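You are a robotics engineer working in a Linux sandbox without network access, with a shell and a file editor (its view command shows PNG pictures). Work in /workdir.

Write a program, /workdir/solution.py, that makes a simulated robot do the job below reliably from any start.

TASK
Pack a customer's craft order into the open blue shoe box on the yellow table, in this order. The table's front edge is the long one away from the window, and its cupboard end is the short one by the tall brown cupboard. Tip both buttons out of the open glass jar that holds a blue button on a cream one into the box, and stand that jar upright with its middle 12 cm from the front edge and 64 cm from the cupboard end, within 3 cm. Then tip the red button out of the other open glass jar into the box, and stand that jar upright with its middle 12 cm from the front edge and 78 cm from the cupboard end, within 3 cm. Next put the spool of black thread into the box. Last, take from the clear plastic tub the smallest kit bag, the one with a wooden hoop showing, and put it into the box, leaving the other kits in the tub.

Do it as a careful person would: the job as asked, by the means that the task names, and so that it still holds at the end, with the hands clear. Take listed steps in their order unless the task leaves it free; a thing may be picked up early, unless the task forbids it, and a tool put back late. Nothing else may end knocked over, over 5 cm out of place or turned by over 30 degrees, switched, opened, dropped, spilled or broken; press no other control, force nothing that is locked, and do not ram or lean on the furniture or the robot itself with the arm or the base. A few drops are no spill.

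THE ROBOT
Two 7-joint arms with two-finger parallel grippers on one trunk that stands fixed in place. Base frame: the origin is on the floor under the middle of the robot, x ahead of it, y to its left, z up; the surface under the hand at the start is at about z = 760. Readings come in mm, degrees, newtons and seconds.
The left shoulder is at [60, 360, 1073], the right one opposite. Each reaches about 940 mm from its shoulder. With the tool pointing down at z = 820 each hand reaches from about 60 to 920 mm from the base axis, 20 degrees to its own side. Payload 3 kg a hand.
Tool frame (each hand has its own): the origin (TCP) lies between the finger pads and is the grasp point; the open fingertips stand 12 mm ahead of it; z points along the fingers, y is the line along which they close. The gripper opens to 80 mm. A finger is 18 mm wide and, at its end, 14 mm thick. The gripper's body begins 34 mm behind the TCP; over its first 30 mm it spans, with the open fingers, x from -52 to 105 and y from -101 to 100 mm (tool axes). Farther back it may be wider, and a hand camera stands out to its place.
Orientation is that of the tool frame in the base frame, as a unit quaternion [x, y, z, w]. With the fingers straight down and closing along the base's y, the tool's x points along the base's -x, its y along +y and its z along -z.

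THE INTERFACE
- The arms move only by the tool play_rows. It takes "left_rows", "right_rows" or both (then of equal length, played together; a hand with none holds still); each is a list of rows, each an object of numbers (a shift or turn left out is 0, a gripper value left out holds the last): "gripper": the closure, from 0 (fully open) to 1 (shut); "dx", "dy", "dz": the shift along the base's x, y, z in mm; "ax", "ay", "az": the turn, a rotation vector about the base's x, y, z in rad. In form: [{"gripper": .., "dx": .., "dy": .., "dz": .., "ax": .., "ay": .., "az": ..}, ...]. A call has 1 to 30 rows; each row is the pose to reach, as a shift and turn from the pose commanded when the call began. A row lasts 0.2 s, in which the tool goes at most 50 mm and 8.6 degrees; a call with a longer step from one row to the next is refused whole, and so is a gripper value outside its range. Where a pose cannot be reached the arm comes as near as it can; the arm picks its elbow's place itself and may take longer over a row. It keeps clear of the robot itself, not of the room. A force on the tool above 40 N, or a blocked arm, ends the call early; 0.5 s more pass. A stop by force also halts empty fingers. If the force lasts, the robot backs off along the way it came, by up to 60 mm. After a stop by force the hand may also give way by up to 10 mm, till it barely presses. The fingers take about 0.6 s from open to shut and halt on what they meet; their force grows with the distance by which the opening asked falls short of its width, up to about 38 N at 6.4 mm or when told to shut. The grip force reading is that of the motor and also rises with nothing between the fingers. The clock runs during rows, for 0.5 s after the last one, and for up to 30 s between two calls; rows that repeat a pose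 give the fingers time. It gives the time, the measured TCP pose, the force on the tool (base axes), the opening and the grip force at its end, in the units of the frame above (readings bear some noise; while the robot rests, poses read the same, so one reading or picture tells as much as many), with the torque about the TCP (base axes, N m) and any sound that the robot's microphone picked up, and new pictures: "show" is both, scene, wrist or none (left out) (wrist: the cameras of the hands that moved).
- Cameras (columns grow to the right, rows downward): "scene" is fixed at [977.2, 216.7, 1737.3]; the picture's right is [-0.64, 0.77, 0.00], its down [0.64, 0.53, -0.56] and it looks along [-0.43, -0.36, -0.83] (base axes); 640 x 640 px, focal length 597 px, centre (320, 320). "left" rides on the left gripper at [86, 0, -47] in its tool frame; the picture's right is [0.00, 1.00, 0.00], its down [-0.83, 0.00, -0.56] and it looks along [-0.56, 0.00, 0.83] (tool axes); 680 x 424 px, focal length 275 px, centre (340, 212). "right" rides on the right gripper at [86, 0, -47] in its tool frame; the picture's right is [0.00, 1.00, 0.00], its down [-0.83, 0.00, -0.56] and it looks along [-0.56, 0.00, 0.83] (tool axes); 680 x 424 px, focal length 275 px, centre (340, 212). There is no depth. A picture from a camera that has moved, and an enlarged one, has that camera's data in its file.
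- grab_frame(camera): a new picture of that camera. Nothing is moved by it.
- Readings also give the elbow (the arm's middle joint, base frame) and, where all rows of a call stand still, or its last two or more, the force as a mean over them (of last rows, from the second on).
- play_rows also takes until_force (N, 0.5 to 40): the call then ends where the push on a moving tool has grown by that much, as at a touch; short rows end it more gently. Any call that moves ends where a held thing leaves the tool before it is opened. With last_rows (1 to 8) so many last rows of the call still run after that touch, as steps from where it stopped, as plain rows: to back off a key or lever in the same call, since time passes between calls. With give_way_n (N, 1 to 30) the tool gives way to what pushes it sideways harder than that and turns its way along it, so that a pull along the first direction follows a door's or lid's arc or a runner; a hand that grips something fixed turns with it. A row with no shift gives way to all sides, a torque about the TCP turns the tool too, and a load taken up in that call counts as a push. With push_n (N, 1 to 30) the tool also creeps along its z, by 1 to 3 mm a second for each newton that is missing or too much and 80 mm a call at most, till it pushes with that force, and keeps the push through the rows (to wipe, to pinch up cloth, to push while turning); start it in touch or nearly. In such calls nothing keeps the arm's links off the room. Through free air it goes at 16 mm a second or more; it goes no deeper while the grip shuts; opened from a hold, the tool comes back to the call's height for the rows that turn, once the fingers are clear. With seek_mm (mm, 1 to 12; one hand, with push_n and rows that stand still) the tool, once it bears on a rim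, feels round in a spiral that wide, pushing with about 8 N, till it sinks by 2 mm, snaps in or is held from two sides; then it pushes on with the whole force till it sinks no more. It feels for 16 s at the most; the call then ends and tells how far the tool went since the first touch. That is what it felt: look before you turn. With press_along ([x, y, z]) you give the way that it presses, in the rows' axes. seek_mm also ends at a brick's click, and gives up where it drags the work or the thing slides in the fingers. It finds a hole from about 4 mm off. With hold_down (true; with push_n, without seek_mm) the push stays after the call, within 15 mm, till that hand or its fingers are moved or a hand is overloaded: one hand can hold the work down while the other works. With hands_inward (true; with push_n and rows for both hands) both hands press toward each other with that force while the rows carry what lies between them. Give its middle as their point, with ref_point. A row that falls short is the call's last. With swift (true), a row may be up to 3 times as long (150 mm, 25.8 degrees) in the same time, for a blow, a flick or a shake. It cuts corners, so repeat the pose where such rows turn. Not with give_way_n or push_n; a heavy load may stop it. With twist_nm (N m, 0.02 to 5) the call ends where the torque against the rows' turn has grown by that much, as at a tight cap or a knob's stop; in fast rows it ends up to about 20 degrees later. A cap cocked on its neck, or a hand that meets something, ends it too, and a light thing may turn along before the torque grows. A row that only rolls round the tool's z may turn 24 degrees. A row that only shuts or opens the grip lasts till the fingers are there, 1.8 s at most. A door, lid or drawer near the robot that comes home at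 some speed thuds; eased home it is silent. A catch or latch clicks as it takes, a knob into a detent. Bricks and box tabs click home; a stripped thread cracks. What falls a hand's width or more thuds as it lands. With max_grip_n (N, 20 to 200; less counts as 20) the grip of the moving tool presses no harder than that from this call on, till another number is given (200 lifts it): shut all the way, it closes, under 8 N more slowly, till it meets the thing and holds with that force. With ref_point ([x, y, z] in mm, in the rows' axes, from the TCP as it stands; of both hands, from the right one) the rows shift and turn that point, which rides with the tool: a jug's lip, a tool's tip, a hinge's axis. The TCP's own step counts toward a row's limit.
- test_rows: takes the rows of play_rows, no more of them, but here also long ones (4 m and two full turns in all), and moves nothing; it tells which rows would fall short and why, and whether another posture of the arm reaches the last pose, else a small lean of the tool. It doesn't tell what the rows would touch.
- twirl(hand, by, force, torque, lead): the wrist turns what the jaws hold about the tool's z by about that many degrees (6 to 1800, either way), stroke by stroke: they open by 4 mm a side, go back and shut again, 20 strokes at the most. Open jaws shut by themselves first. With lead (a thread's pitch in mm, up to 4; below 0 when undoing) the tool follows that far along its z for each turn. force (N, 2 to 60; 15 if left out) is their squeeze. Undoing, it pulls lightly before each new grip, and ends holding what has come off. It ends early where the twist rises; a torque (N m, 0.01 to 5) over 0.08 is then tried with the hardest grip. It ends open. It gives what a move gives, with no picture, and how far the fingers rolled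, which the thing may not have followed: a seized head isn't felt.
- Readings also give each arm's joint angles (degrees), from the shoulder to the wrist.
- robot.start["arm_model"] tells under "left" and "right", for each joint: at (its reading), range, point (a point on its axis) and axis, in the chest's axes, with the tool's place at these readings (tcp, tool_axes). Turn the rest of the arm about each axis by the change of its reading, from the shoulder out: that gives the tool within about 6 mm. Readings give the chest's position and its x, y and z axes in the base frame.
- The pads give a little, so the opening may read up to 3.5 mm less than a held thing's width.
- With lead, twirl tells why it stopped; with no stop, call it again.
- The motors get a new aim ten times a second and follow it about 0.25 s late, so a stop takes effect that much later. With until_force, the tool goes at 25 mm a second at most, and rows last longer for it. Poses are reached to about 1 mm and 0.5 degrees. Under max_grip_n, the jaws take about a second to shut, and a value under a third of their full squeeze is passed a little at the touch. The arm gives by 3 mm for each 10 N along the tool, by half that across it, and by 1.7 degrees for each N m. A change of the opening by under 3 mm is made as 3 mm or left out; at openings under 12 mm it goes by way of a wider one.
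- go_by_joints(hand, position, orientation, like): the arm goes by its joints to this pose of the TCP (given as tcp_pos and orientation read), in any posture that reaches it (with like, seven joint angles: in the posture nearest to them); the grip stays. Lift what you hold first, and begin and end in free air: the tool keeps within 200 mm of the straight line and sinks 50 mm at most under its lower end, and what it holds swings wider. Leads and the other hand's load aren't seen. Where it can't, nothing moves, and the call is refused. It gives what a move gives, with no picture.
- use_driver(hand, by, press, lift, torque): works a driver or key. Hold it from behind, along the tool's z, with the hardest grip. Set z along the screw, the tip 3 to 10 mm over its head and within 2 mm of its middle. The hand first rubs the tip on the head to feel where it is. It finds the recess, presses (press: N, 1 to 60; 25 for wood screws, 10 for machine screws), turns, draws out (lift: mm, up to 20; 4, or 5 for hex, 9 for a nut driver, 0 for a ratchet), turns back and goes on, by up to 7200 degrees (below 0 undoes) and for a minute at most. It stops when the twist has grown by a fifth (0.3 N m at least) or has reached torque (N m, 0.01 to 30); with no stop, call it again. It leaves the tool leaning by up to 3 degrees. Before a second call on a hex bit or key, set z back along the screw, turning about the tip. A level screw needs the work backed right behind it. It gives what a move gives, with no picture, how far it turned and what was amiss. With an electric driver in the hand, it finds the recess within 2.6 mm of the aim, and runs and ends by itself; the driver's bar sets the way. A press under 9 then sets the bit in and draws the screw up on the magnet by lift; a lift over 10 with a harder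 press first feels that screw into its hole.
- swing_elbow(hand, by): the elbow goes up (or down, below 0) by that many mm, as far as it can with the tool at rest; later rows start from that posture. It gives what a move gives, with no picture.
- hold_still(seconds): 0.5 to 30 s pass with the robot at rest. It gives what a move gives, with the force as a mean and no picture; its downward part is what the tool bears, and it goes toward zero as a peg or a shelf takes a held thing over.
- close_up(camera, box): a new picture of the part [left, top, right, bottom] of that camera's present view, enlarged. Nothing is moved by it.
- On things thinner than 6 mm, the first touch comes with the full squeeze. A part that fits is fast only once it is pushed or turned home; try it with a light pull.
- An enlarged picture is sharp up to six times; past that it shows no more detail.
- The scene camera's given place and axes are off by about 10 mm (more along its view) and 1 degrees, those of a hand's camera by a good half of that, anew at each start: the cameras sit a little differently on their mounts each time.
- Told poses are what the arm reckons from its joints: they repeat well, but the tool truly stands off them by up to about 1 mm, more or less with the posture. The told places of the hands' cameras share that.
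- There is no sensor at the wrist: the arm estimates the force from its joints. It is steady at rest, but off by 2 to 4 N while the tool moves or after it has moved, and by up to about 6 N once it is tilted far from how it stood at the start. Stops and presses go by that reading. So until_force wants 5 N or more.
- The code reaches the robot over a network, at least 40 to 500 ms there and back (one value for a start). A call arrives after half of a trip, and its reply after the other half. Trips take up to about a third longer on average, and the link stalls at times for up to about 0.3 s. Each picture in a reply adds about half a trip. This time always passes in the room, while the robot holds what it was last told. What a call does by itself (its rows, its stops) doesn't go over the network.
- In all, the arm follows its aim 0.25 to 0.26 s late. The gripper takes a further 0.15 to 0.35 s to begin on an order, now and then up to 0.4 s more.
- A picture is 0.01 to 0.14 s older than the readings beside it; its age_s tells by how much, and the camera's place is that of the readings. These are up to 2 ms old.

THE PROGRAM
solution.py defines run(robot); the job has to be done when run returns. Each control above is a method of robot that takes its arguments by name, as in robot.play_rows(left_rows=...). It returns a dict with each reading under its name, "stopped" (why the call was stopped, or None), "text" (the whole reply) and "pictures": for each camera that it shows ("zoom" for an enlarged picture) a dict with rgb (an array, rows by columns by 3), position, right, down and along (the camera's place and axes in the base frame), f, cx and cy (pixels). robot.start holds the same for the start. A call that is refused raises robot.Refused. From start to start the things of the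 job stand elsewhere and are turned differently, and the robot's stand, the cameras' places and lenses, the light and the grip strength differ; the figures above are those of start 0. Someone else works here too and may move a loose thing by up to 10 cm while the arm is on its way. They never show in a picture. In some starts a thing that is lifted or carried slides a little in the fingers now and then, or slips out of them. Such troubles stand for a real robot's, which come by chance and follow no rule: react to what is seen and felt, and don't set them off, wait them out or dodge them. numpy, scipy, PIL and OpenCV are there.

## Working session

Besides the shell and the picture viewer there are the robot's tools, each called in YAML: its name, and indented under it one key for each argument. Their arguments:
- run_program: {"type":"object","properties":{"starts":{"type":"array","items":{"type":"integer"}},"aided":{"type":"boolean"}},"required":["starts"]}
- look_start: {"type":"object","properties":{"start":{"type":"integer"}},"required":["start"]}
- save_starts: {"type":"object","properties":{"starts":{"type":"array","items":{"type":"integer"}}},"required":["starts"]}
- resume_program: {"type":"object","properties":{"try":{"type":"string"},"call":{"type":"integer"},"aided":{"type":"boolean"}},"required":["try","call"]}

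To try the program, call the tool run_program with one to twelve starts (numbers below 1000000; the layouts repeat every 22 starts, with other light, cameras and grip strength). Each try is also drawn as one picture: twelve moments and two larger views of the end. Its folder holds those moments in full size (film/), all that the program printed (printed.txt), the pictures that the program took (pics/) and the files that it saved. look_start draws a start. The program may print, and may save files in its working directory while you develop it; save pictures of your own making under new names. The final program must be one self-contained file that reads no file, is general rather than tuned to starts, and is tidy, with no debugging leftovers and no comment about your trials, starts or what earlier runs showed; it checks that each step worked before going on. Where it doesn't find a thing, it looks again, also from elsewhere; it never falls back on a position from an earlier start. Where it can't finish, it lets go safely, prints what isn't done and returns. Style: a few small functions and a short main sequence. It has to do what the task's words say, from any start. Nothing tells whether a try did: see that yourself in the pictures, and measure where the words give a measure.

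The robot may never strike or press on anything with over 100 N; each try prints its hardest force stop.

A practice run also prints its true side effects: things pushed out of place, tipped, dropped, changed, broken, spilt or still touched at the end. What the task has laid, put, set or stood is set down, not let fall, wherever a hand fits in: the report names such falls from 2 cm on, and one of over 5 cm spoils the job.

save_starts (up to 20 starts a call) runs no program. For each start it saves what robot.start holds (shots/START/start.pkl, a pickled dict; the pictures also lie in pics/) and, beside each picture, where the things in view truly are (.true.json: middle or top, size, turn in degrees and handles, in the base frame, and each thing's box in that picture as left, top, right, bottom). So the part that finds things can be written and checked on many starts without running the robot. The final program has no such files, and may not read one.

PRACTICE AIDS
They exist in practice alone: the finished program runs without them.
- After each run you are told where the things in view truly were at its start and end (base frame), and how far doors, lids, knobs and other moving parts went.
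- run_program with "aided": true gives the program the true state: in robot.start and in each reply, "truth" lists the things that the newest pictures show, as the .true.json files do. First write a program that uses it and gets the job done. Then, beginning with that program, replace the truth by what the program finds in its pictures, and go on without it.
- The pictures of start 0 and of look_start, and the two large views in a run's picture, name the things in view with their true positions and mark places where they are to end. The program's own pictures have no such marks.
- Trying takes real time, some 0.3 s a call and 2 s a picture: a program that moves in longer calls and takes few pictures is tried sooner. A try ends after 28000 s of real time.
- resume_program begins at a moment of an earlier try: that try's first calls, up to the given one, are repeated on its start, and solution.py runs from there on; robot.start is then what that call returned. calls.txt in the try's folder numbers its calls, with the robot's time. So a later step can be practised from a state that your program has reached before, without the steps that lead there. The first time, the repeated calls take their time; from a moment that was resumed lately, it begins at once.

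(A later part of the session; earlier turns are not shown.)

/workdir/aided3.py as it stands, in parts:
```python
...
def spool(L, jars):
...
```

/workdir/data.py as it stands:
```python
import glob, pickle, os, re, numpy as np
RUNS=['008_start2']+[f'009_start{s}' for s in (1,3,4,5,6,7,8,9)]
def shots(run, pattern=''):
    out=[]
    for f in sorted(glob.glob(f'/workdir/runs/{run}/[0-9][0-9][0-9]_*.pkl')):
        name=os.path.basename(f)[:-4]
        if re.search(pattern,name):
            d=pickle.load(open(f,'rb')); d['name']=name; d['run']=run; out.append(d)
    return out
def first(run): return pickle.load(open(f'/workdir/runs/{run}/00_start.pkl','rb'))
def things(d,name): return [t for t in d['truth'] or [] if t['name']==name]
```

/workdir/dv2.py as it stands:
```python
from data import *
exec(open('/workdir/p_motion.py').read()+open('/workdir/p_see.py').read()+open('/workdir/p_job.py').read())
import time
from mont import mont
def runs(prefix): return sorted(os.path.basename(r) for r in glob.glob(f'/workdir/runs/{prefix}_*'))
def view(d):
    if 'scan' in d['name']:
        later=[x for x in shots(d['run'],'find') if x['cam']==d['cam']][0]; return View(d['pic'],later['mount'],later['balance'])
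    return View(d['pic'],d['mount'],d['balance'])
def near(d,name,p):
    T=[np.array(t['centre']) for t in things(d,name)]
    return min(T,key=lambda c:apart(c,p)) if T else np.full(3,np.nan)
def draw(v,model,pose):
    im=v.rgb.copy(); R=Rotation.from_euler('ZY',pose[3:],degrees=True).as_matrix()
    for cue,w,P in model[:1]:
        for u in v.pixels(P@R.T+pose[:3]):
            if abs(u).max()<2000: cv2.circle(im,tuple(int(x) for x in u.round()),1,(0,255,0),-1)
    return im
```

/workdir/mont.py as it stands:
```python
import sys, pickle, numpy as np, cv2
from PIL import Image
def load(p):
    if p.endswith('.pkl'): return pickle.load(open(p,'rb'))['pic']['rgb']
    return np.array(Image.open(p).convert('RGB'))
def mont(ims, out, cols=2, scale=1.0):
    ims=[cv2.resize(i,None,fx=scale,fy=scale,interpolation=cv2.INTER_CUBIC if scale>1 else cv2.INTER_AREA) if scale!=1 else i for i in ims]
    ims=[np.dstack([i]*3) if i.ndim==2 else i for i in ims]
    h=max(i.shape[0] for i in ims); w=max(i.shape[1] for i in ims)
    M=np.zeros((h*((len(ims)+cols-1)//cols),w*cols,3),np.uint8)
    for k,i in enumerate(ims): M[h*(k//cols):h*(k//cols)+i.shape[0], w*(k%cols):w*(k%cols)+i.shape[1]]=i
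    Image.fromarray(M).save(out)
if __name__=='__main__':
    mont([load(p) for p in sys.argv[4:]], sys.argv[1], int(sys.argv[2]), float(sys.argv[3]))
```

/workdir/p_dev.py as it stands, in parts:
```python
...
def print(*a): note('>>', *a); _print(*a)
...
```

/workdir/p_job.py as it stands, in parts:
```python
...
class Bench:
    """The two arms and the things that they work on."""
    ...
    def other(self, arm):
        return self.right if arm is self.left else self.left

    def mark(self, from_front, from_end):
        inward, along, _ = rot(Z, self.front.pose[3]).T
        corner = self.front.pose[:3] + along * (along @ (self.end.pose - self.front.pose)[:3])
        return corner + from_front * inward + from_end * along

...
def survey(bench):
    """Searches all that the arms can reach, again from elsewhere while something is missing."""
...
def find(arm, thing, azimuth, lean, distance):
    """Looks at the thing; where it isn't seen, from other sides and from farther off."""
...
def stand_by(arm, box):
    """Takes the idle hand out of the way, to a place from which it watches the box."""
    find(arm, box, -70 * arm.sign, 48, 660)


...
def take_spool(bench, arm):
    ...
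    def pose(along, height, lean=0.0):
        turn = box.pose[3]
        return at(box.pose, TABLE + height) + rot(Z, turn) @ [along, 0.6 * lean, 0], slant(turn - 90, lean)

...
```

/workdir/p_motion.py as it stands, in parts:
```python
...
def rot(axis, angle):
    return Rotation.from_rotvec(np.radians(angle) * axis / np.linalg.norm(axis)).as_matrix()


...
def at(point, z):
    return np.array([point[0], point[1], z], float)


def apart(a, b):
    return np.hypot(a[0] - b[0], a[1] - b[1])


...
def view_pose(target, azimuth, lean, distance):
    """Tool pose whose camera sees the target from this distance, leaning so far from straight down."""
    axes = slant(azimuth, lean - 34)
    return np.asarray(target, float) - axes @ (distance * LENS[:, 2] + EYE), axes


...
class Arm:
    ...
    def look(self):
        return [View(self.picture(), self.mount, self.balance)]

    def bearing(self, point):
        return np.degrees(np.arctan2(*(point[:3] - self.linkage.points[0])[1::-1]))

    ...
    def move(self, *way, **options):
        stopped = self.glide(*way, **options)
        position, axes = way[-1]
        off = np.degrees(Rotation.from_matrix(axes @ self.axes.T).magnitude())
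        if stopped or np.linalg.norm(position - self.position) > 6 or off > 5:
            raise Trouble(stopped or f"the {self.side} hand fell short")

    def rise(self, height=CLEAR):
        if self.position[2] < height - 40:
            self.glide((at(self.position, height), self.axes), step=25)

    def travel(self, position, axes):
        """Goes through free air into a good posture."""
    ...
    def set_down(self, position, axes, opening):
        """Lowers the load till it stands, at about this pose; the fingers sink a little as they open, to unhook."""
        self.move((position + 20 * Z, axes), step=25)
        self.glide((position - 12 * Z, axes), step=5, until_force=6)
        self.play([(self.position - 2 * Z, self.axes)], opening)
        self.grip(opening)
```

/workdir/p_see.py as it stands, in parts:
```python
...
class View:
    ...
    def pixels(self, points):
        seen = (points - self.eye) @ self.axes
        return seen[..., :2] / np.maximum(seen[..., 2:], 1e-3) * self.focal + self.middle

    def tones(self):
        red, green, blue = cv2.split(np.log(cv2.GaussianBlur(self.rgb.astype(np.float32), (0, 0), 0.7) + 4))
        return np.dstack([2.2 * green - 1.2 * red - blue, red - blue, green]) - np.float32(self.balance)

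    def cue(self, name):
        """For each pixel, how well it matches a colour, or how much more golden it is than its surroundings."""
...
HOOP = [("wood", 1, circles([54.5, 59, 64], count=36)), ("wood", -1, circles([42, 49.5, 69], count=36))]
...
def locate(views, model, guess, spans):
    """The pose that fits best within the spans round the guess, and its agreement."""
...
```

View /workdir/runs/013_start6/film.png

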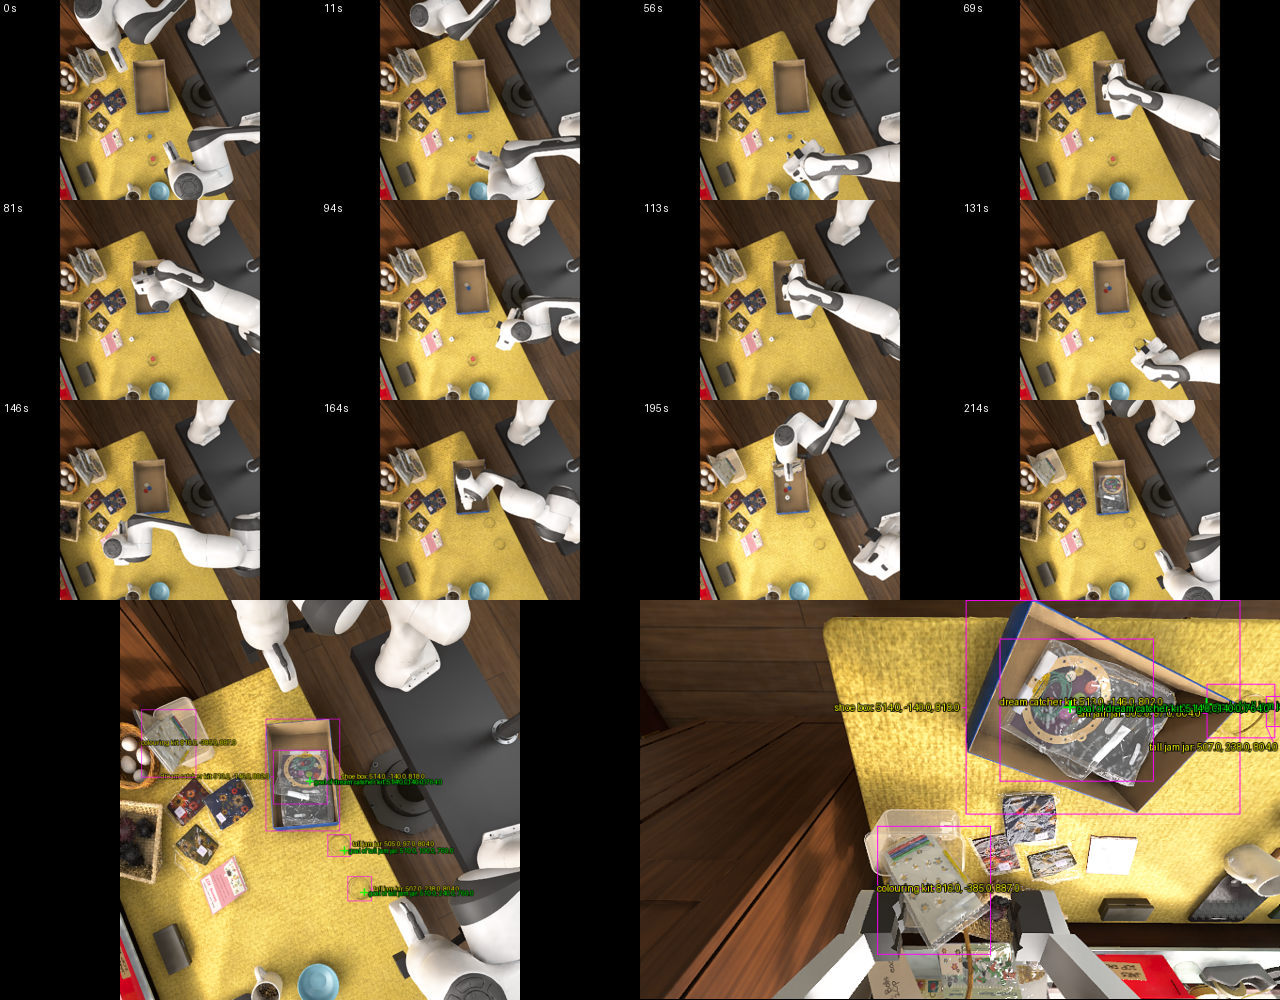

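```bash
cd /workdir; for r in runs/013*; do awk '/pack_spool-set_down/{f=1} /Done: packing the spool/{f=0} f' $r/log.txt | grep SPOT | grep spool | cut -c14-80 | paste - - ; echo; done | cut -c1-150
cat > t17.py <<'E'
from dv2 import *
ims=[]
for run in ('013_start6','013_start1','013_start5'):
    d=shots(run,'pack_kit-find')[0]; v=view(d); k=near(d,'dream catcher kit',[750,-400])
    p,s=locate([v],HOOP,[*k[:2],837,0,90],[30,30,6,20,20]); print(p-[*k,0,0],s)
    u=v.pixels(p[:3]); f=lambda im: cv2.getRectSubPix(im,(200,170),tuple(map(float,u)))
    ims+=[f(v.rgb),f(draw(v,HOOP,p)),f(np.uint8(255*v.cue('wood')))]
mont(ims,'v/m.png',3,2.2)
E
python t17.py
```

```text
spool [523,-161,781,0,0] s=0.85 err=[11,-101]	spool [426,10,774,6,90] s=0.87 err=[-86,70]

spool [555,-166,781,0,0] s=0.63 err=[-1,-5]	spool [611,-284,774,143,90] s=0.67 err=[55,-123]

spool [612,-19,781,0,0] s=0.54 err=[55,60]	spool [478,-20,774,1,90] s=0.73 err=[-79,59]
spool [705,-138,781,0,0] s=0.52 err=[148,-59]	spool [709,-137,774,41,90] s=0.79 err=[152,-58]
spool [556,-77,781,0,0] s=0.67 err=[-1,2]	spool [609,-155,774,96,90] s=0.71 err=[52,-76]
spool [556,-79,781,0,0] s=0.65 err=[-1,0]	spool [747,-216,774,177,90] s=0.74 err=[190,-137]
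spool [442,-15,781,0,0] s=0.53 err=[-115,64]	spool [648,-1,774,9,90] s=0.87 err=[91,78]
spool [557,-76,781,0,0] s=0.94 err=[0,3]	spool [555,-78,774,34,90] s=0.85 err=[-2,1]

spool [562,-61,781,0,0] s=0.71 err=[0,0]	spool [451,-207,774,84,90] s=0.67 err=[-111,-146]
spool [560,-61,781,0,0] s=0.59 err=[-2,0]	spool [382,33,774,103,90] s=0.85 err=[-180,94]
spool [559,-62,781,0,0] s=0.73 err=[-3,-1]	spool [570,-99,774,104,90] s=0.71 err=[8,-38]

spool [542,-215,781,0,0] s=0.76 err=[1,1]	spool [544,-223,774,97,90] s=0.57 err=[3,-7]

spool [558,-100,781,0,0] s=0.64 err=[-1,0]	spool [520,3,774,164,90] s=0.90 err=[-39,103]
spool [700,-142,781,0,0] s=0.57 err=[141,-42]	spool [700,-230,774,42,90] s=0.71 err=[141,-130]
spool [558,-100,781,0,0] s=0.69 err=[-1,0]	spool [469,17,774,159,90] s=0.77 err=[-90,117]

[  1.30661     10.83349967 -26.9022275   -8.78672849  94.86529579] 0.6510084271430969
[ -9.79745776  13.43488428 -21.36280186   0.99570951  91.5898364 ] 0.7149654626846313
[ -8.59959425  11.86290329 -20.27824205  -2.94278822  91.05960456] 0.6956847310066223
```

View /workdir/v/m.png

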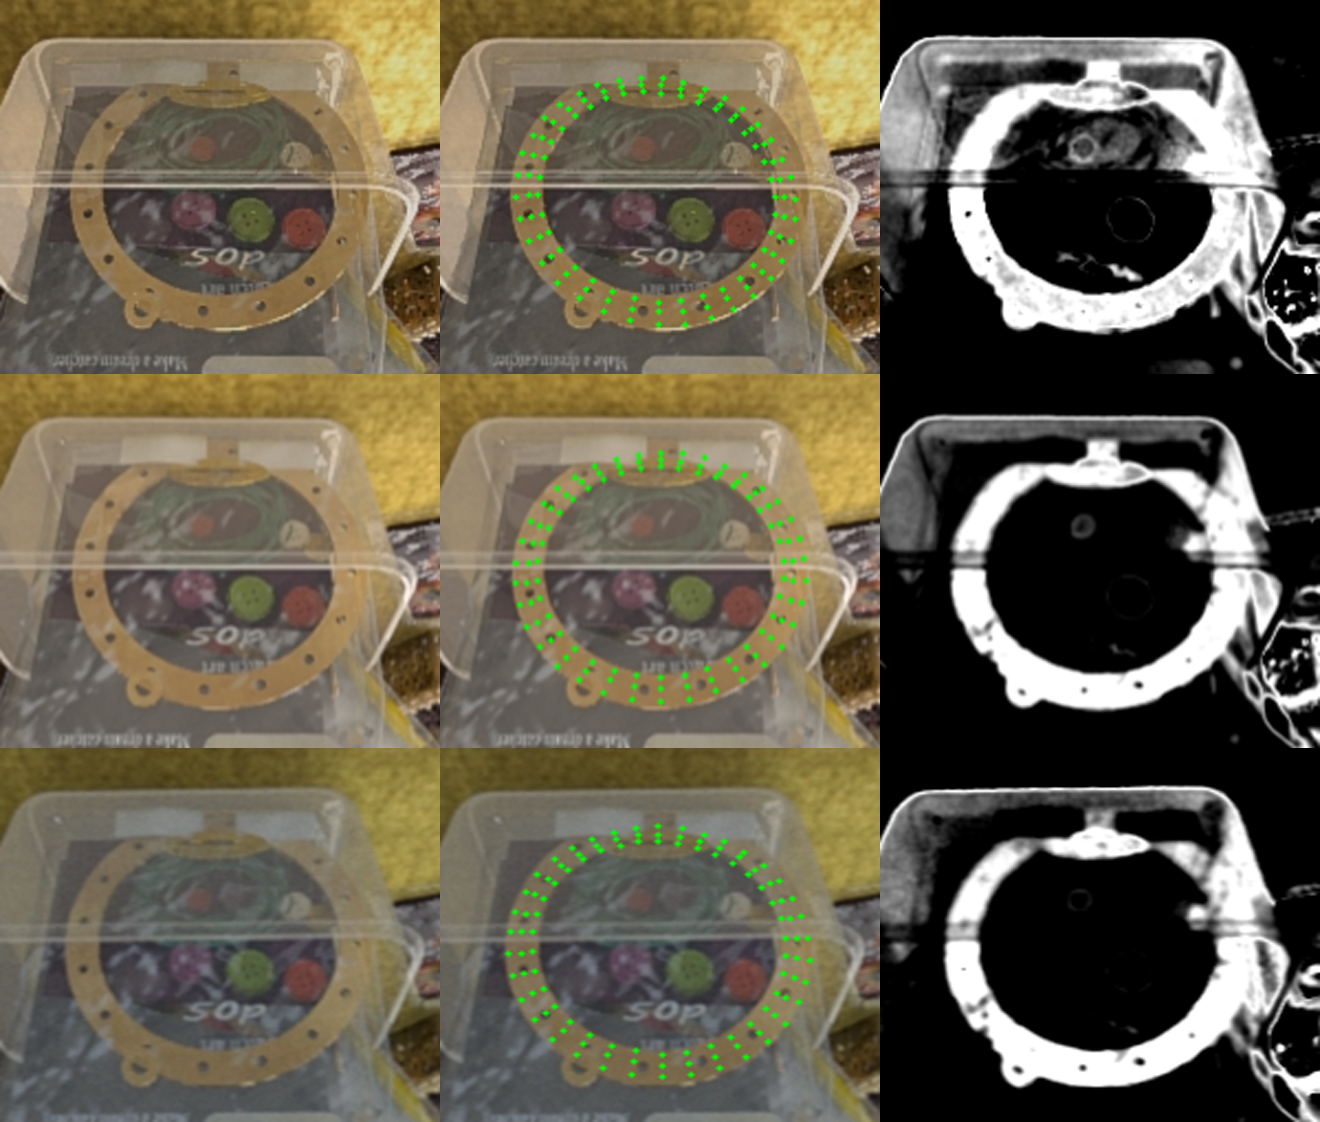

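```bash
cd /workdir; cat > e6.py <<'E'
def run(robot):
    bench = Bench(robot); survey(bench); spool = bench.spool
    R = bench.right
    for az, lean in ((0, 55), (-35, 55), (20, 55), (-20, 35), (-45, 45)):
        R.travel(*view_pose(bench.kit.pose[:3], az, lean, 280)); R.look()
    arm = min(bench.arms, key=lambda arm: apart(arm.linkage.points[0], spool.pose))
    stand_by(bench.other(arm), bench.box)
    for _ in range(3):
        try:
            find(arm, spool, arm.bearing(spool.pose), 38, 300); take_spool(bench, arm); break
        except Trouble as e: print(e); arm.rise()
    p, A = arm.source; p = p + [-30, 20, 0] if arm is bench.right else at(bench.mark(150, 800), p[2])
    G = A @ rot(Y, 45)
    arm.move((at(p, 950), G)); arm.set_down(p, G, 70); arm.rise(); robot.hold_still(seconds=2)
    for swing, d in ((0, 300), (-25, 450), (-25, 300), (25, 300), (60, 300), (-70, 300)):
        try: arm.travel(*view_pose(at(p, 775), arm.bearing(p) + swing, 38, d)); arm.look()
        except Trouble as e: print(e)
E
cat p_motion.py p_see.py p_job.py e6.py p_dev.py > solution.py
cat > t18.py <<'E'
from dv2 import *
for run in runs('013'):
    d=shots(run,'pack_kit-find')[0]; v=view(d); k=near(d,'dream catcher kit',[750,-400]); S=[view(x) for x in shots(run,'scan')[:4]]
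    o=run
    for V,sp in (([v],[30,30,0,20,20]),([v,S[1]],[30,30,10,20,20]),([v,S[0]],[30,30,10,20,20]),([v,S[0]],[30,30,0,20,20])):
        p,s=locate(V,HOOP,[*k[:2],837.5,0,90],sp); o+=f' | {(p-[*k,0,0]).round().astype(int)} {s:.2f}'
    print(o)
    for d in shots(run,'pack_spool-find'):
        v=view(d); c=near(d,'thread spool',d['p'])
        if c[2]<800 and apart(c,v.eye)>120:
            e=(v.eye-c); e[2]=0; e/=np.linalg.norm(e); T=v.tones(); f=lambda p:T[tuple(v.pixels(p).round().astype(int)[::-1])].round(2)
            print('    ',c,'thread',f(c+13*e-2*Z),'flange',f(c+21*Z+9*e))
E
python t18.py
```

```text
013_start1 | [ -8  14 -22   0  92] 0.71 | [ -6  13 -22  -1  95] 0.70 | [ -6  14 -23  -1  95] 0.66 | [ -6  14 -22  -1  95] 0.66
     [703. 111. 781.] thread [ 0.31  0.58 -1.42] flange [0.04 0.05 0.25]
013_start10 | [ -7  12 -22  -3  92] 0.71 | [ -7  12 -22  -1  94] 0.71 | [ -7  12 -22  -1  94] 0.68 | [ -7  11 -22  -1  95] 0.68
     [761.  43. 781.] thread [ 0.32  0.61 -1.45] flange [0.02 0.09 0.35]
013_start12 | [ -8  12 -22   0  93] 0.72 | [ -7  12 -22  -1  95] 0.71 | [ -7  12 -22  -1  96] 0.69 | [ -7  12 -22  -1  95] 0.69
     [717.  49. 781.] thread [ 0.3   0.58 -1.6 ] flange [0.03 0.1  0.29]
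     [557. -79. 785.] thread [ 0.14  0.33 -1.99] flange [ 0.04  0.14 -0.19]
     [557. -79. 785.] thread [ 0.01  0.14 -1.75] flange [0.02 0.1  0.09]
     [557. -79. 785.] thread [-0.04  0.35 -1.99] flange [0.04 0.1  0.25]
013_start13 | [ -7  13 -22  -3  92] 0.72 | [ -6  12 -23  -2  94] 0.69 | [ -5  12 -24  -1  95] 0.67 | [ -6  12 -22  -1  95] 0.67
     [773.  79. 781.] thread [ 0.19  0.41 -1.28] flange [0.05 0.09 0.41]
     [562. -61. 785.] thread [ 0.04  0.36 -2.05] flange [0.03 0.12 0.03]
013_start5 | [ -5  12 -22  -4  93] 0.69 | [ -5  12 -22  -2  94] 0.66 | [ -6  11 -21  -1  95] 0.64 | [ -5  11 -22  -1  95] 0.63
     [728. -45. 781.] thread [ 0.29  0.49 -1.44] flange [0.05 0.11 0.36]
     [ 541. -216.  785.] thread [ 0.11  0.41 -1.77] flange [0.04 0.11 0.21]
013_start6 | [ -6  10 -22  -4  92] 0.63 | [ -7  11 -25   0  94] 0.60 | [ -8  12 -24  -1  93] 0.59 | [ -9  12 -22  -1  93] 0.58
     [754.  86. 781.] thread [ 0.36  0.73 -1.46] flange [0.09 0.03 0.38]
     [ 559. -100.  785.] thread [ 0.07  0.6  -2.25] flange [ 0.03  0.11 -0.02]
```

run_program:
  starts: [0,2,4,6,7]
  aided: true

```text
start 0: the program ran to its end; ended at 119 s after 61 calls; force stops 0; side effects: none; picture: runs/014_start0/film.png
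truly, at the start (base frame, mm): tall jam jar middle [650.0, 120.0, 804.0], turned -90.0 degrees; shoe box middle [542.0, -140.0, 818.0], turned 83.0 degrees; coat button middle [650.0, 120.0, 771.0], turned -90.0 degrees; yellow table top [550.0, 320.0, 760.0], turned -90.0 degrees; tall jam jar middle [690.0, 250.0, 804.0], turned -90.0 degrees; coat button middle [690.0, 250.0, 766.0], turned -90.0 degrees; thread spool middle [771.0, 38.0, 781.0], turned -11.0 degrees; stock shoe box top [542.0, -140.0, 764.0], turned 83.0 degrees; dream catcher kit middle [759.0, -414.0, 860.0], turned -90.0 degrees
truly, at the end (base frame, mm): tall jam jar middle [650.0, 120.0, 804.0], turned -90.0 degrees; shoe box middle [542.0, -140.0, 818.0], turned 83.0 degrees; coat button middle [650.0, 120.0, 771.0], turned -90.0 degrees; coat button middle [650.0, 120.0, 766.0], turned -90.0 degrees; yellow table top [550.0, 320.0, 760.0], turned -90.0 degrees; tall jam jar middle [690.0, 250.0, 804.0], turned -90.0 degrees; coat button middle [690.0, 250.0, 766.0], turned -90.0 degrees; thread spool middle [522.0, 254.0, 774.0], turned -72.0 degrees; stock shoe box top [542.0, -140.0, 764.0], turned 83.0 degrees; dream catcher kit middle [759.0, -414.0, 860.0], turned -90.0 degrees; weighing bowl middle [735.0, 430.0, 783.0], turned -90.0 degrees; bead mug middle [870.0, 360.0, 807.0], turned -90.0 degrees; blue gift card middle [755.0, 595.0, 760.0], turned -99.0 degrees; rubber stamp middle [860.0, 485.0, 799.0], turned -90.0 degrees
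truly, parts that move: button tin lid turns from 0 (shut) to 110 (open) degrees: -0 at the start, -0 to -0 on the way, -0 at the end
the spool is not where it was

start 2: the program ran to its end; ended at 118 s after 55 calls; force stops 0; side effects: none; picture: runs/014_start2/film.png
truly, at the start (base frame, mm): tall jam jar middle [700.0, 170.0, 804.0], turned -90.0 degrees; shoe box middle [591.0, -74.0, 818.0], turned 86.0 degrees; coat button middle [700.0, 170.0, 771.0], turned -90.0 degrees; yellow table top [600.0, 370.0, 760.0], turned -90.0 degrees; tall jam jar middle [740.0, 300.0, 804.0], turned -90.0 degrees; coat button middle [740.0, 300.0, 766.0], turned -90.0 degrees; thread spool middle [797.0, 128.0, 781.0], turned -27.0 degrees; stock shoe box top [591.0, -74.0, 764.0], turned 86.0 degrees; dream catcher kit middle [809.0, -364.0, 860.0], turned -90.0 degrees
truly, at the end (base frame, mm): tall jam jar middle [700.0, 170.0, 804.0], turned -90.0 degrees; shoe box middle [591.0, -74.0, 818.0], turned 86.0 degrees; coat button middle [700.0, 170.0, 771.0], turned -90.0 degrees; coat button middle [700.0, 170.0, 766.0], turned -90.0 degrees; yellow table top [600.0, 370.0, 760.0], turned -90.0 degrees; tall jam jar middle [740.0, 300.0, 804.0], turned -90.0 degrees; coat button middle [740.0, 300.0, 766.0], turned -90.0 degrees; thread spool middle [575.0, 305.0, 774.0], turned -75.0 degrees; stock shoe box top [591.0, -74.0, 764.0], turned 86.0 degrees; dream catcher kit middle [809.0, -364.0, 860.0], turned -90.0 degrees; weighing bowl middle [785.0, 480.0, 783.0], turned -90.0 degrees; bead mug middle [920.0, 410.0, 807.0], turned -90.0 degrees; blue gift card middle [805.0, 645.0, 760.0], turned -99.0 degrees; rubber stamp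 middle [910.0, 535.0, 799.0], turned -90.0 degrees
truly, parts that move: button tin lid turns from 0 (shut) to 110 (open) degrees: -0 at the start, -0 to -0 on the way, -0 at the end

start 4: the program ran to its end; ended at 109 s after 55 calls; force stops 0; side effects: none; picture: runs/014_start4/film.png
truly, at the start (base frame, mm): tall jam jar middle [650.0, 220.0, 804.0], turned -90.0 degrees; shoe box middle [525.0, -42.0, 818.0], turned 92.0 degrees; coat button middle [650.0, 220.0, 771.0], turned -90.0 degrees; yellow table top [550.0, 420.0, 760.0], turned -90.0 degrees; tall jam jar middle [690.0, 350.0, 804.0], turned -90.0 degrees; coat button middle [690.0, 350.0, 766.0], turned -90.0 degrees; thread spool middle [696.0, 72.0, 781.0], turned -128.0 degrees; stock shoe box top [525.0, -42.0, 764.0], turned 92.0 degrees; dream catcher kit middle [759.0, -314.0, 860.0], turned -90.0 degrees
truly, at the end (base frame, mm): tall jam jar middle [650.0, 220.0, 804.0], turned -90.0 degrees; shoe box middle [525.0, -42.0, 818.0], turned 92.0 degrees; coat button middle [650.0, 220.0, 771.0], turned -90.0 degrees; coat button middle [650.0, 220.0, 766.0], turned -90.0 degrees; yellow table top [550.0, 420.0, 760.0], turned -90.0 degrees; tall jam jar middle [690.0, 350.0, 804.0], turned -90.0 degrees; coat button middle [690.0, 350.0, 766.0], turned -90.0 degrees; thread spool middle [526.0, 351.0, 774.0], turned -65.0 degrees; stock shoe box top [525.0, -42.0, 764.0], turned 92.0 degrees; dream catcher kit middle [759.0, -314.0, 860.0], turned -90.0 degrees; weighing bowl middle [735.0, 530.0, 783.0], turned -90.0 degrees; bead mug middle [870.0, 460.0, 807.0], turned -90.0 degrees; blue gift card middle [755.0, 695.0, 760.0], turned -99.0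 degrees; rubber stamp middle [860.0, 585.0, 799.0], turned -90.0 degrees
truly, parts that move: left stock cupboard door turns from 0 (shut) to 92 (open) degrees: 0 at the start, 0 to 0 on the way, 0 at the end; kitchen scale tare button slides from 0 (shut) to 2 (open) mm: -0 at the start, -0 to -0 on the way, -0 at the end

start 6: the program ran to its end; ended at 105 s after 55 calls; force stops 0; side effects: none; picture: runs/014_start6/film.png
truly, at the start (base frame, mm): tall jam jar middle [650.0, 120.0, 804.0], turned -90.0 degrees; shoe box middle [513.0, -143.0, 818.0], turned 69.0 degrees; coat button middle [650.0, 120.0, 771.0], turned -90.0 degrees; yellow table top [550.0, 320.0, 760.0], turned -90.0 degrees; tall jam jar middle [690.0, 250.0, 804.0], turned -90.0 degrees; coat button middle [690.0, 250.0, 766.0], turned -90.0 degrees; thread spool middle [754.0, 86.0, 781.0], turned -135.0 degrees; stock shoe box top [513.0, -143.0, 764.0], turned 69.0 degrees; dream catcher kit middle [759.0, -414.0, 860.0], turned -90.0 degrees; colouring kit middle [813.0, -384.0, 891.0], turned -91.0 degrees
truly, at the end (base frame, mm): tall jam jar middle [650.0, 120.0, 804.0], turned -90.0 degrees; shoe box middle [513.0, -143.0, 818.0], turned 69.0 degrees; coat button middle [650.0, 120.0, 771.0], turned -90.0 degrees; coat button middle [650.0, 120.0, 766.0], turned -90.0 degrees; yellow table top [550.0, 320.0, 760.0], turned -90.0 degrees; tall jam jar middle [690.0, 250.0, 804.0], turned -90.0 degrees; coat button middle [690.0, 250.0, 766.0], turned -90.0 degrees; thread spool middle [548.0, 260.0, 774.0], turned -70.0 degrees; stock shoe box top [513.0, -143.0, 764.0], turned 69.0 degrees; dream catcher kit middle [759.0, -414.0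, 860.0], turned -90.0 degrees; weighing bowl middle [735.0, 430.0, 783.0], turned -90.0 degrees; bead mug middle [870.0, 360.0, 807.0], turned -90.0 degrees; blue gift card middle [755.0, 595.0, 760.0], turned -99.0 degrees; rubber stamp middle [860.0, 485.0, 799.0], turned -90.0 degrees
truly, parts that move: button tin lid turns from 0 (shut) to 110 (open) degrees: -0 at the start, -0 to -0 on the way, -0 at the end

start 7: the program ran to its end; ended at 116 s after 55 calls; force stops 0; side effects: none; picture: runs/014_start7/film.png
truly, at the start (base frame, mm): tall jam jar middle [600.0, 220.0, 804.0], turned -90.0 degrees; shoe box middle [490.0, -38.0, 818.0], turned 92.0 degrees; coat button middle [600.0, 220.0, 771.0], turned -90.0 degrees; yellow table top [500.0, 420.0, 760.0], turned -90.0 degrees; tall jam jar middle [640.0, 350.0, 804.0], turned -90.0 degrees; coat button middle [640.0, 350.0, 766.0], turned -90.0 degrees; thread spool middle [687.0, 171.0, 781.0], turned 102.0 degrees; stock shoe box top [490.0, -38.0, 764.0], turned 92.0 degrees; dream catcher kit middle [709.0, -314.0, 860.0], turned -90.0 degrees
truly, at the end (base frame, mm): tall jam jar middle [600.0, 220.0, 804.0], turned -90.0 degrees; shoe box middle [490.0, -38.0, 818.0], turned 92.0 degrees; coat button middle [600.0, 220.0, 771.0], turned -90.0 degrees; coat button middle [600.0, 220.0, 766.0], turned -90.0 degrees; yellow table top [500.0, 420.0, 760.0], turned -90.0 degrees; tall jam jar middle [640.0, 350.0, 804.0], turned -90.0 degrees; coat button middle [640.0, 350.0, 766.0], turned -90.0 degrees; thread spool middle [477.0, 363.0, 774.0], turned 58.0 degrees; stock shoe box top [490.0, -38.0, 764.0], turned 92.0 degrees; dream catcher kit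 middle [709.0, -314.0, 860.0], turned -90.0 degrees; weighing bowl middle [685.0, 530.0, 783.0], turned -90.0 degrees; bead mug middle [820.0, 460.0, 807.0], turned -90.0 degrees; blue gift card middle [705.0, 695.0, 760.0], turned -99.0 degrees; rubber stamp middle [810.0, 585.0, 799.0], turned -90.0 degrees
truly, parts that move: left stock cupboard door turns from 0 (shut) to 92 (open) degrees: 0 at the start, 0 to 0 on the way, 0 at the end; button tin lid turns from 0 (shut) to 110 (open) degrees: -0 at the start, -0 to -0 on the way, -0 at the end
```

```bash
cd /workdir && cat p_job.py
```

```text
# ---------------------------------------------------------------- things

class Thing:
    """Something of the job, with the pose (x, y, z, turn, tilt) in which it was seen last.

    Each rest is a way in which it may stand or lie: its model, the least agreement that counts,
    its usual z, turn and tilt, and how far these may differ.
    """

    def __init__(self, name, *rests, radius=0, height=0):
        self.name, self.rests, self.radius, self.height, self.pose = name, rests, radius, height, None

    def spot(self, views, near, reach):
        """Searches within reach of a place; right at that place a weaker match will do."""
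        fits = []
        for model, least, usual, play in self.rests:
            pose, score = locate(views, model, [*near[:2], *usual], [*np.broadcast_to(reach, 2), *play])
            fits.append((score / least, pose))
        match, pose = max(fits, key=lambda fit: fit[0])
        if match < (0.6 if apart(pose, near) < 15 else 1):
            return False
        self.pose = pose
        return True

    def room(self, points):
        aside = np.linalg.norm((points - self.pose[:3])[:, :2], axis=1) - self.radius
        return np.maximum(aside, points[:, 2] - TABLE - self.height).min()


class Box(Thing):
    def __init__(self):
        super().__init__("the box", (BOX, 0.45, (TABLE + 116, 90, 0), (0, 90, 0)))

    def room(self, points, inside=False):
        """How far the points keep from the box, or from its walls where they are to be inside."""
        aside = (np.abs((points - self.pose[:3]) @ rot(Z, self.pose[3]))[:, :2] - [156, 96]).max(1)
        return np.maximum(-aside - 4 if inside else aside, points[:, 2] - self.pose[2]).min()

    def has(self, thing):
        return self.room(at(thing.pose, TABLE)[None], inside=True) > 0


class Jar(Thing):
    """Glass is hard to see: a jar is found by its top button, and then by the bright ring round its neck."""

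    def __init__(self, name, *colours):
        super().__init__(name, (RING, 0.65, (TABLE + 72, 0, 0), (0, 0, 0)), radius=33, height=88)
        self.contents = self.buttons = [
            Thing(f"the {colour} button", (BUTTON[colour], 1.2, (TABLE + 1.5 + 5 * (len(colours) - i), 0, 0), (0, 0, 0)))
            for i, colour in enumerate(colours)]

    def spot(self, views, near, reach):
        if not self.contents:
            return super().spot(views, near, 60)
        if not self.contents[0].spot(views, near, reach):
            return False
        self.pose = self.contents[0].pose
        return super().spot(views, self.pose, 20)


class Bench:
    """The two arms and the things that they work on."""

    def __init__(self, robot):
        self.left, self.right = self.arms = Arm(robot, "left"), Arm(robot, "right")
        self.front = Thing("the table's front edge", (EDGE, 0.55, (TABLE, 0, 0), (0, 15, 0)))
        self.end = Thing("the table's cupboard end", (EDGE, 0.55, (TABLE, 90, 0), (0, 15, 0)))
        self.box, self.jars = Box(), (Jar("the first jar", "blue", "cream"), Jar("the second jar", "red"))
        self.spool = Thing("the spool", (SPOOL, 0.72, (TABLE + 21, 0, 0), (0, 0, 0)),
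                           (LYING_SPOOL, 1.0, (TABLE + 14, 90, 90), (0, 90, 0)), radius=14, height=43)
        self.kit = Thing("the kit's hoop", (HOOP, 0.42, (TABLE + 77, 0, 90), (6, 20, 20)),
                         (HOOP, 0.42, (TABLE + 35, 90, 0), (25, 90, 40)))

    def other(self, arm):
        return self.right if arm is self.left else self.left

    def mark(self, from_front, from_end):
        inward, along, _ = rot(Z, self.front.pose[3]).T
        corner = self.front.pose[:3] + along * (along @ (self.end.pose - self.front.pose)[:3])
        return corner + from_front * inward + from_end * along

    def room(self, pose, gap, target):
        """How far a hand in this pose keeps from the things other than its target."""
        points = pose[0] + hand_points(gap) @ pose[1].T
        return min(thing.room(points) for thing in (self.box, self.spool, *self.jars) if thing is not target)


def scan(arm, swing):
    """Views of the arm's half of the table, which also serve to calibrate its camera."""
    pictures = [arm.robot.start["pictures"][arm.side]]
    for x, y, azimuth, lean in ((580, 280, 45, 15), (750, 200, 0, 38), (610, 180, -50, 25), (540, 380, -45, 12)):
        arm.travel(*view_pose((x, arm.sign * y, TABLE), arm.sign * azimuth + swing, lean, 430 + 2 * abs(swing)))
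        pictures.append(arm.picture())
    arm.balance = cloth_balance(pictures)
    arm.mount = mount_error(pictures, arm.balance)
    return [View(picture, arm.mount, arm.balance) for picture in pictures[1:]]


def survey(bench):
    """Searches all that the arms can reach, again from elsewhere while something is missing."""
    missing = {thing: ((650, 0), (300, 550)) for thing in (bench.box, *bench.jars, bench.spool, bench.kit)}
    missing |= {bench.front: ((400, 200), (200, 0)), bench.end: ((560, -550), (0, 300))}
    for swing in (0, 20, -20):
        views = scan(bench.right, swing) + scan(bench.left, swing)
        missing = {thing: area for thing, area in missing.items() if not thing.spot(views, *area)}
        if not missing:
            return
    raise Trouble("not found: " + ", ".join(thing.name for thing in missing))


def find(arm, thing, azimuth, lean, distance):
    """Looks at the thing; where it isn't seen, from other sides and from farther off."""
    for swing, scale in ((0, 1), (-25, 1.5), (-25, 1), (25, 2), (25, 1)):
        pose = view_pose(thing.pose[:3], azimuth + swing, lean, distance * scale)
        if arm.reaches(pose):
            arm.travel(*pose)
            views = arm.look()
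            if thing.spot(views, thing.pose, 130 * scale) and scale == 1:
                return views
    raise Trouble(f"{thing.name} is not to be seen")


def confirm(arm, thing, tolerance):
    """Makes sure, just before it matters, that nobody has moved the thing."""
    before = thing.pose
    if not thing.spot(arm.look(), before, 120) or apart(before, thing.pose) > tolerance:
        raise Trouble(f"{thing.name} is not where it was")


def stand_by(arm, box):
    """Takes the idle hand out of the way, to a place from which it watches the box."""
    find(arm, box, -70 * arm.sign, 48, 660)


def choose(arm, options):
    """The best of these (merit, pose) that the arm reaches, also from above."""
    for _, (position, axes) in sorted(options, key=lambda option: -option[0]):
        if arm.reaches((position, axes), (at(position, CLEAR), axes)):
            return position, axes
    raise Trouble(f"the {arm.side} hand cannot get there")


# ---------------------------------------------------------------- jars

def neck_hold(bench, jar, place, views=()):
    """A hold on the neck of a jar at this place that leaves the hand room, with its camera over bare cloth."""
    options = []
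    for azimuth in range(-125, -39, 5):
        pose = at(place, TABLE + 83) - 2 * heading(azimuth), slant(azimuth, 50)
        under = at(place, TABLE) + block((-150, -70), (-25, 25), (0, 0)) @ rot(Z, azimuth).T
        bare = sum(view.sample("cloth", under[None]).mean() for view in views)
        if (room := bench.room(pose, 80, jar)) > -5:
            options.append((min(room, 20) + 10 * bare - abs(azimuth + 75) / 10, pose))
    return choose(bench.left, options)


def take_jar(bench, jar):
    arm = bench.left
    arm.grip(80)
    position, axes = neck_hold(bench, jar, jar.pose, find(arm, jar, arm.bearing(jar.pose) - 20, 38, 260))
    arm.travel(at(position - 75 * axes[:, 2], CLEAR), axes)
    for back in (60, 0):
        arm.move((position - back * axes[:, 2], axes), step=20)
        if jar.contents:
            confirm(arm, jar.contents[0], 15)
    arm.seize(48, 62)
    arm.move((at(position, CLEAR), axes), step=30)


def tipped(roll):
    """Tool axes that tip a held jar so that its weight never twists it between the pads."""
    lean = np.degrees(np.arctan2(np.tan(np.radians(50)), np.cos(np.radians(roll))))
    return slant(-100, min(lean, 100)) @ rot(Z, -roll)


def pour(bench, jar):
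    """Tips the jar over the box, and rocks it until each button has been heard to land."""
    arm, spot = bench.left, at(bench.box.pose, CLEAR) - 55 * heading(bench.box.pose[3])

    def roll(*angles):
        arm.move(*[(spot, tipped(angle)) for angle in angles], step=35)

    roll(0, 30, 60)
    confirm(bench.right, bench.box, 15)
    landed = arm.thuds + len(jar.contents)
    roll(80, 100)
    for _ in range(3):
        if arm.thuds < landed:
            roll(130, 160, 160, 160, 160)
    jar.contents = []
    roll(130, 100, 80, 60, 30, 0)


def stand_jar(bench, jar, goal):
    arm = bench.left
    position, axes = neck_hold(bench, jar, goal)
    arm.move((at(position, CLEAR), axes), step=35)
    arm.set_down(position, axes, 80)
    jar.pose = np.r_[goal[:2], jar.pose[2:]]
    arm.move((arm.position - 60 * axes[:, 2], axes), step=20)
    views = find(arm, jar, -50, 38, 260)
    jar.contents = [button for button in jar.buttons if button.spot(views, jar.pose, 20)]
    if jar.contents or apart(jar.pose, goal) > 15:
        raise Trouble(f"{jar.name} is not yet empty and in its place")


def empty_jar(bench, jar, from_front, from_end):
    stand_by(bench.right, bench.box)
    if not bench.left.holds():
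        take_jar(bench, jar)
    if jar.contents:
        pour(bench, jar)
    stand_jar(bench, jar, bench.mark(from_front, from_end))


# ---------------------------------------------------------------- spool

def take_spool(bench, arm):
    spool = bench.spool
    arm.grip(64)
    bearing, lying = arm.bearing(spool.pose), spool.pose[4] > 45
    azimuths = spool.pose[3] + np.array([0, 180]) if lying else bearing + np.arange(0, 360, 15)
    options = []
    for azimuth, lean in itertools.product(azimuths, range(-40, 21, 10)):
        pose = spool.pose[:3] + 5 * Z, slant(azimuth, lean)
        if (room := bench.room(pose, 64, spool)) > 0:
            options.append((min(room, 20) - abs(lean) / 2 + 3 * heading(azimuth) @ heading(bearing), pose))
    position, axes = choose(arm, options)
    arm.travel(at(position, CLEAR), axes)
    arm.move((position + 45 * Z, axes), step=30)
    confirm(arm, spool, 6)
    arm.move((position, axes), step=15)
    arm.seize(10, 34)
    arm.move((at(position, CLEAR), axes), step=30)


def spool_place(bench, arm):
    """A pose low in the box, towards the end that the kit leaves free, with the spool as it stood."""
    box, (source, held) = bench.box, arm.source
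    turn, held_lean, hand = box.pose[3], -np.degrees(np.arcsin(held[2, 0])), hand_points(60)
    options = []
    for azimuth, lean, aside in itertools.product((turn - 90, turn + 90), range(-30, 21, 10), range(-56, 57, 4)):
        position = at(box.pose, source[2] + 4) + 50 * heading(turn) + aside * heading(azimuth)
        axes = rot(heading(turn - 90), 14) @ slant(azimuth, lean)
        if (room := box.room(position + hand @ axes.T, inside=True)) > 3:
            options.append((room - abs(lean - held_lean) / 4 - abs(aside) / 50 + np.cos(np.radians(azimuth)),
                            (position, axes)))
    return choose(arm, options)


def pack_spool(bench):
    box, spool = bench.box, bench.spool
    arm = min(bench.arms, key=lambda arm: (not arm.holds(), apart(arm.linkage.points[0], spool.pose)))
    stand_by(bench.other(arm), box)
    if not arm.holds():
        find(arm, spool, arm.bearing(spool.pose), 38, 300)
        if box.has(spool):
            return
        take_spool(bench, arm)
    find(arm, box, arm.bearing(box.pose), 34, 400)
    position, axes = spool_place(bench, arm)
    arm.travel(at(position, CLEAR), axes)
    arm.move((at(position, box.pose[2] + 45), axes), step=25)
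    confirm(bench.other(arm), box, 15)
    arm.set_down(position, axes, 60)
    spool.pose = np.r_[position, 0, 0]
    find(arm, spool, box.pose[3] - 90 - 70 * arm.sign, 25, 300)
    if not box.has(spool):
        raise Trouble("the spool is not in the box")


# ---------------------------------------------------------------- kit

def take_kit(bench):
    """Slips one finger between the bag's top and the kit behind it, and pinches the bag above its hoop."""
    arm, kit = bench.right, bench.kit
    if kit.pose[4] < 45:
        raise Trouble("the kit lies flat")
    arm.grip(50)
    frame = rot(Z, kit.pose[3])
    axes = frame @ rot(Y, -22) @ slant(-90, 0)
    origin = kit.pose[:3] - 6 * frame[:, 1] - axes @ [0, 25, 12]
    way = [(origin + frame @ [behind, 0, above], axes)
           for behind, above in ((-14, 222), (18, 147), (20, 126), (35, 118), (33, 100), (16, 87), (4, 67))]
    arm.travel(*way[0])
    arm.move(way[1])
    arm.move(*way[2:], step=8)
    arm.seize(0.5, 8)
    arm.move((arm.position + 50 * Z, frame @ rot(Y, -10) @ slant(-90, 0)),
             (at(arm.position, TABLE + 305), frame @ slant(-90, 0)), step=20)


def lay_kit(bench):
    """Stands the bag on the floor at one end of the box and lowers its top towards the other."""
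    arm, box = bench.right, bench.box

    def pose(along, height, lean=0.0):
        turn = box.pose[3]
        return at(box.pose, TABLE + height) + rot(Z, turn) @ [along, 0.6 * lean, 0], slant(turn - 90, lean)

    arm.rise(TABLE + 305)
    arm.move(pose(-70, 305), step=30)
    confirm(bench.left, box, 15)
    arc = [pose(135 * (np.sin(angle) - 1), 15 + 135 * np.cos(angle), -10.4 * angle) for angle in np.linspace(0.2, 1.35, 7)]
    arm.move(pose(-70, 305), pose(-80, 230), pose(-135, 175), pose(-135, 152), *arc, step=25)
    arm.grip(40)
    bench.kit.pose = np.r_[pose(-60, 20)[0], box.pose[3], 0]


def pack_kit(bench):
    stand_by(bench.left, bench.box)
    if not bench.right.holds():
        find(bench.right, bench.kit, 0, 55, 270)
        if bench.box.has(bench.kit):
            return
        take_kit(bench)
    lay_kit(bench)
    find(bench.right, bench.kit, 0, 5, 380)
    if not bench.box.has(bench.kit):
        raise Trouble("the kit is not in the box")


# ---------------------------------------------------------------- the job

def persist(bench, step, *arguments):
    """Does a step; after a mishap it frees the hands and takes the step up again."""
    for _ in range(5):
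        try:
            return step(bench, *arguments)
        except (Trouble, bench.left.robot.Refused) as trouble:
            print("Mishap:", trouble)
            for arm in bench.arms:
                if not arm.holds():
                    arm.grip(max(arm.gap, 40))
                arm.rise()
    raise Trouble


def withdraw(arm):
    """Puts back what the hand still holds, and lifts it clear of the table."""
    try:
        if arm.holds():
            position, axes = arm.source
            arm.move((at(position, max(arm.position[2], CLEAR)), axes))
            arm.set_down(position, axes, min(arm.gap + 30, 80))
        arm.travel(np.array([480, 330 * arm.sign, TABLE + 420]), slant(0, 0))
    except Trouble as trouble:
        print("Mishap:", trouble)


def run(robot):
    bench = Bench(robot)
    steps = [("finding the things", survey),
             ("emptying and standing the first jar", empty_jar, bench.jars[0], 120, 640),
             ("emptying and standing the second jar", empty_jar, bench.jars[1], 120, 780),
             ("packing the spool", pack_spool),
             ("packing the kit", pack_kit)]
    try:
        while steps:
            persist(bench, *steps[0][1:])
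            print("Done:", steps.pop(0)[0])
    except Trouble:
        print("Not done:", "; ".join(step[0] for step in steps))
    for arm in bench.arms:
        withdraw(arm)
```

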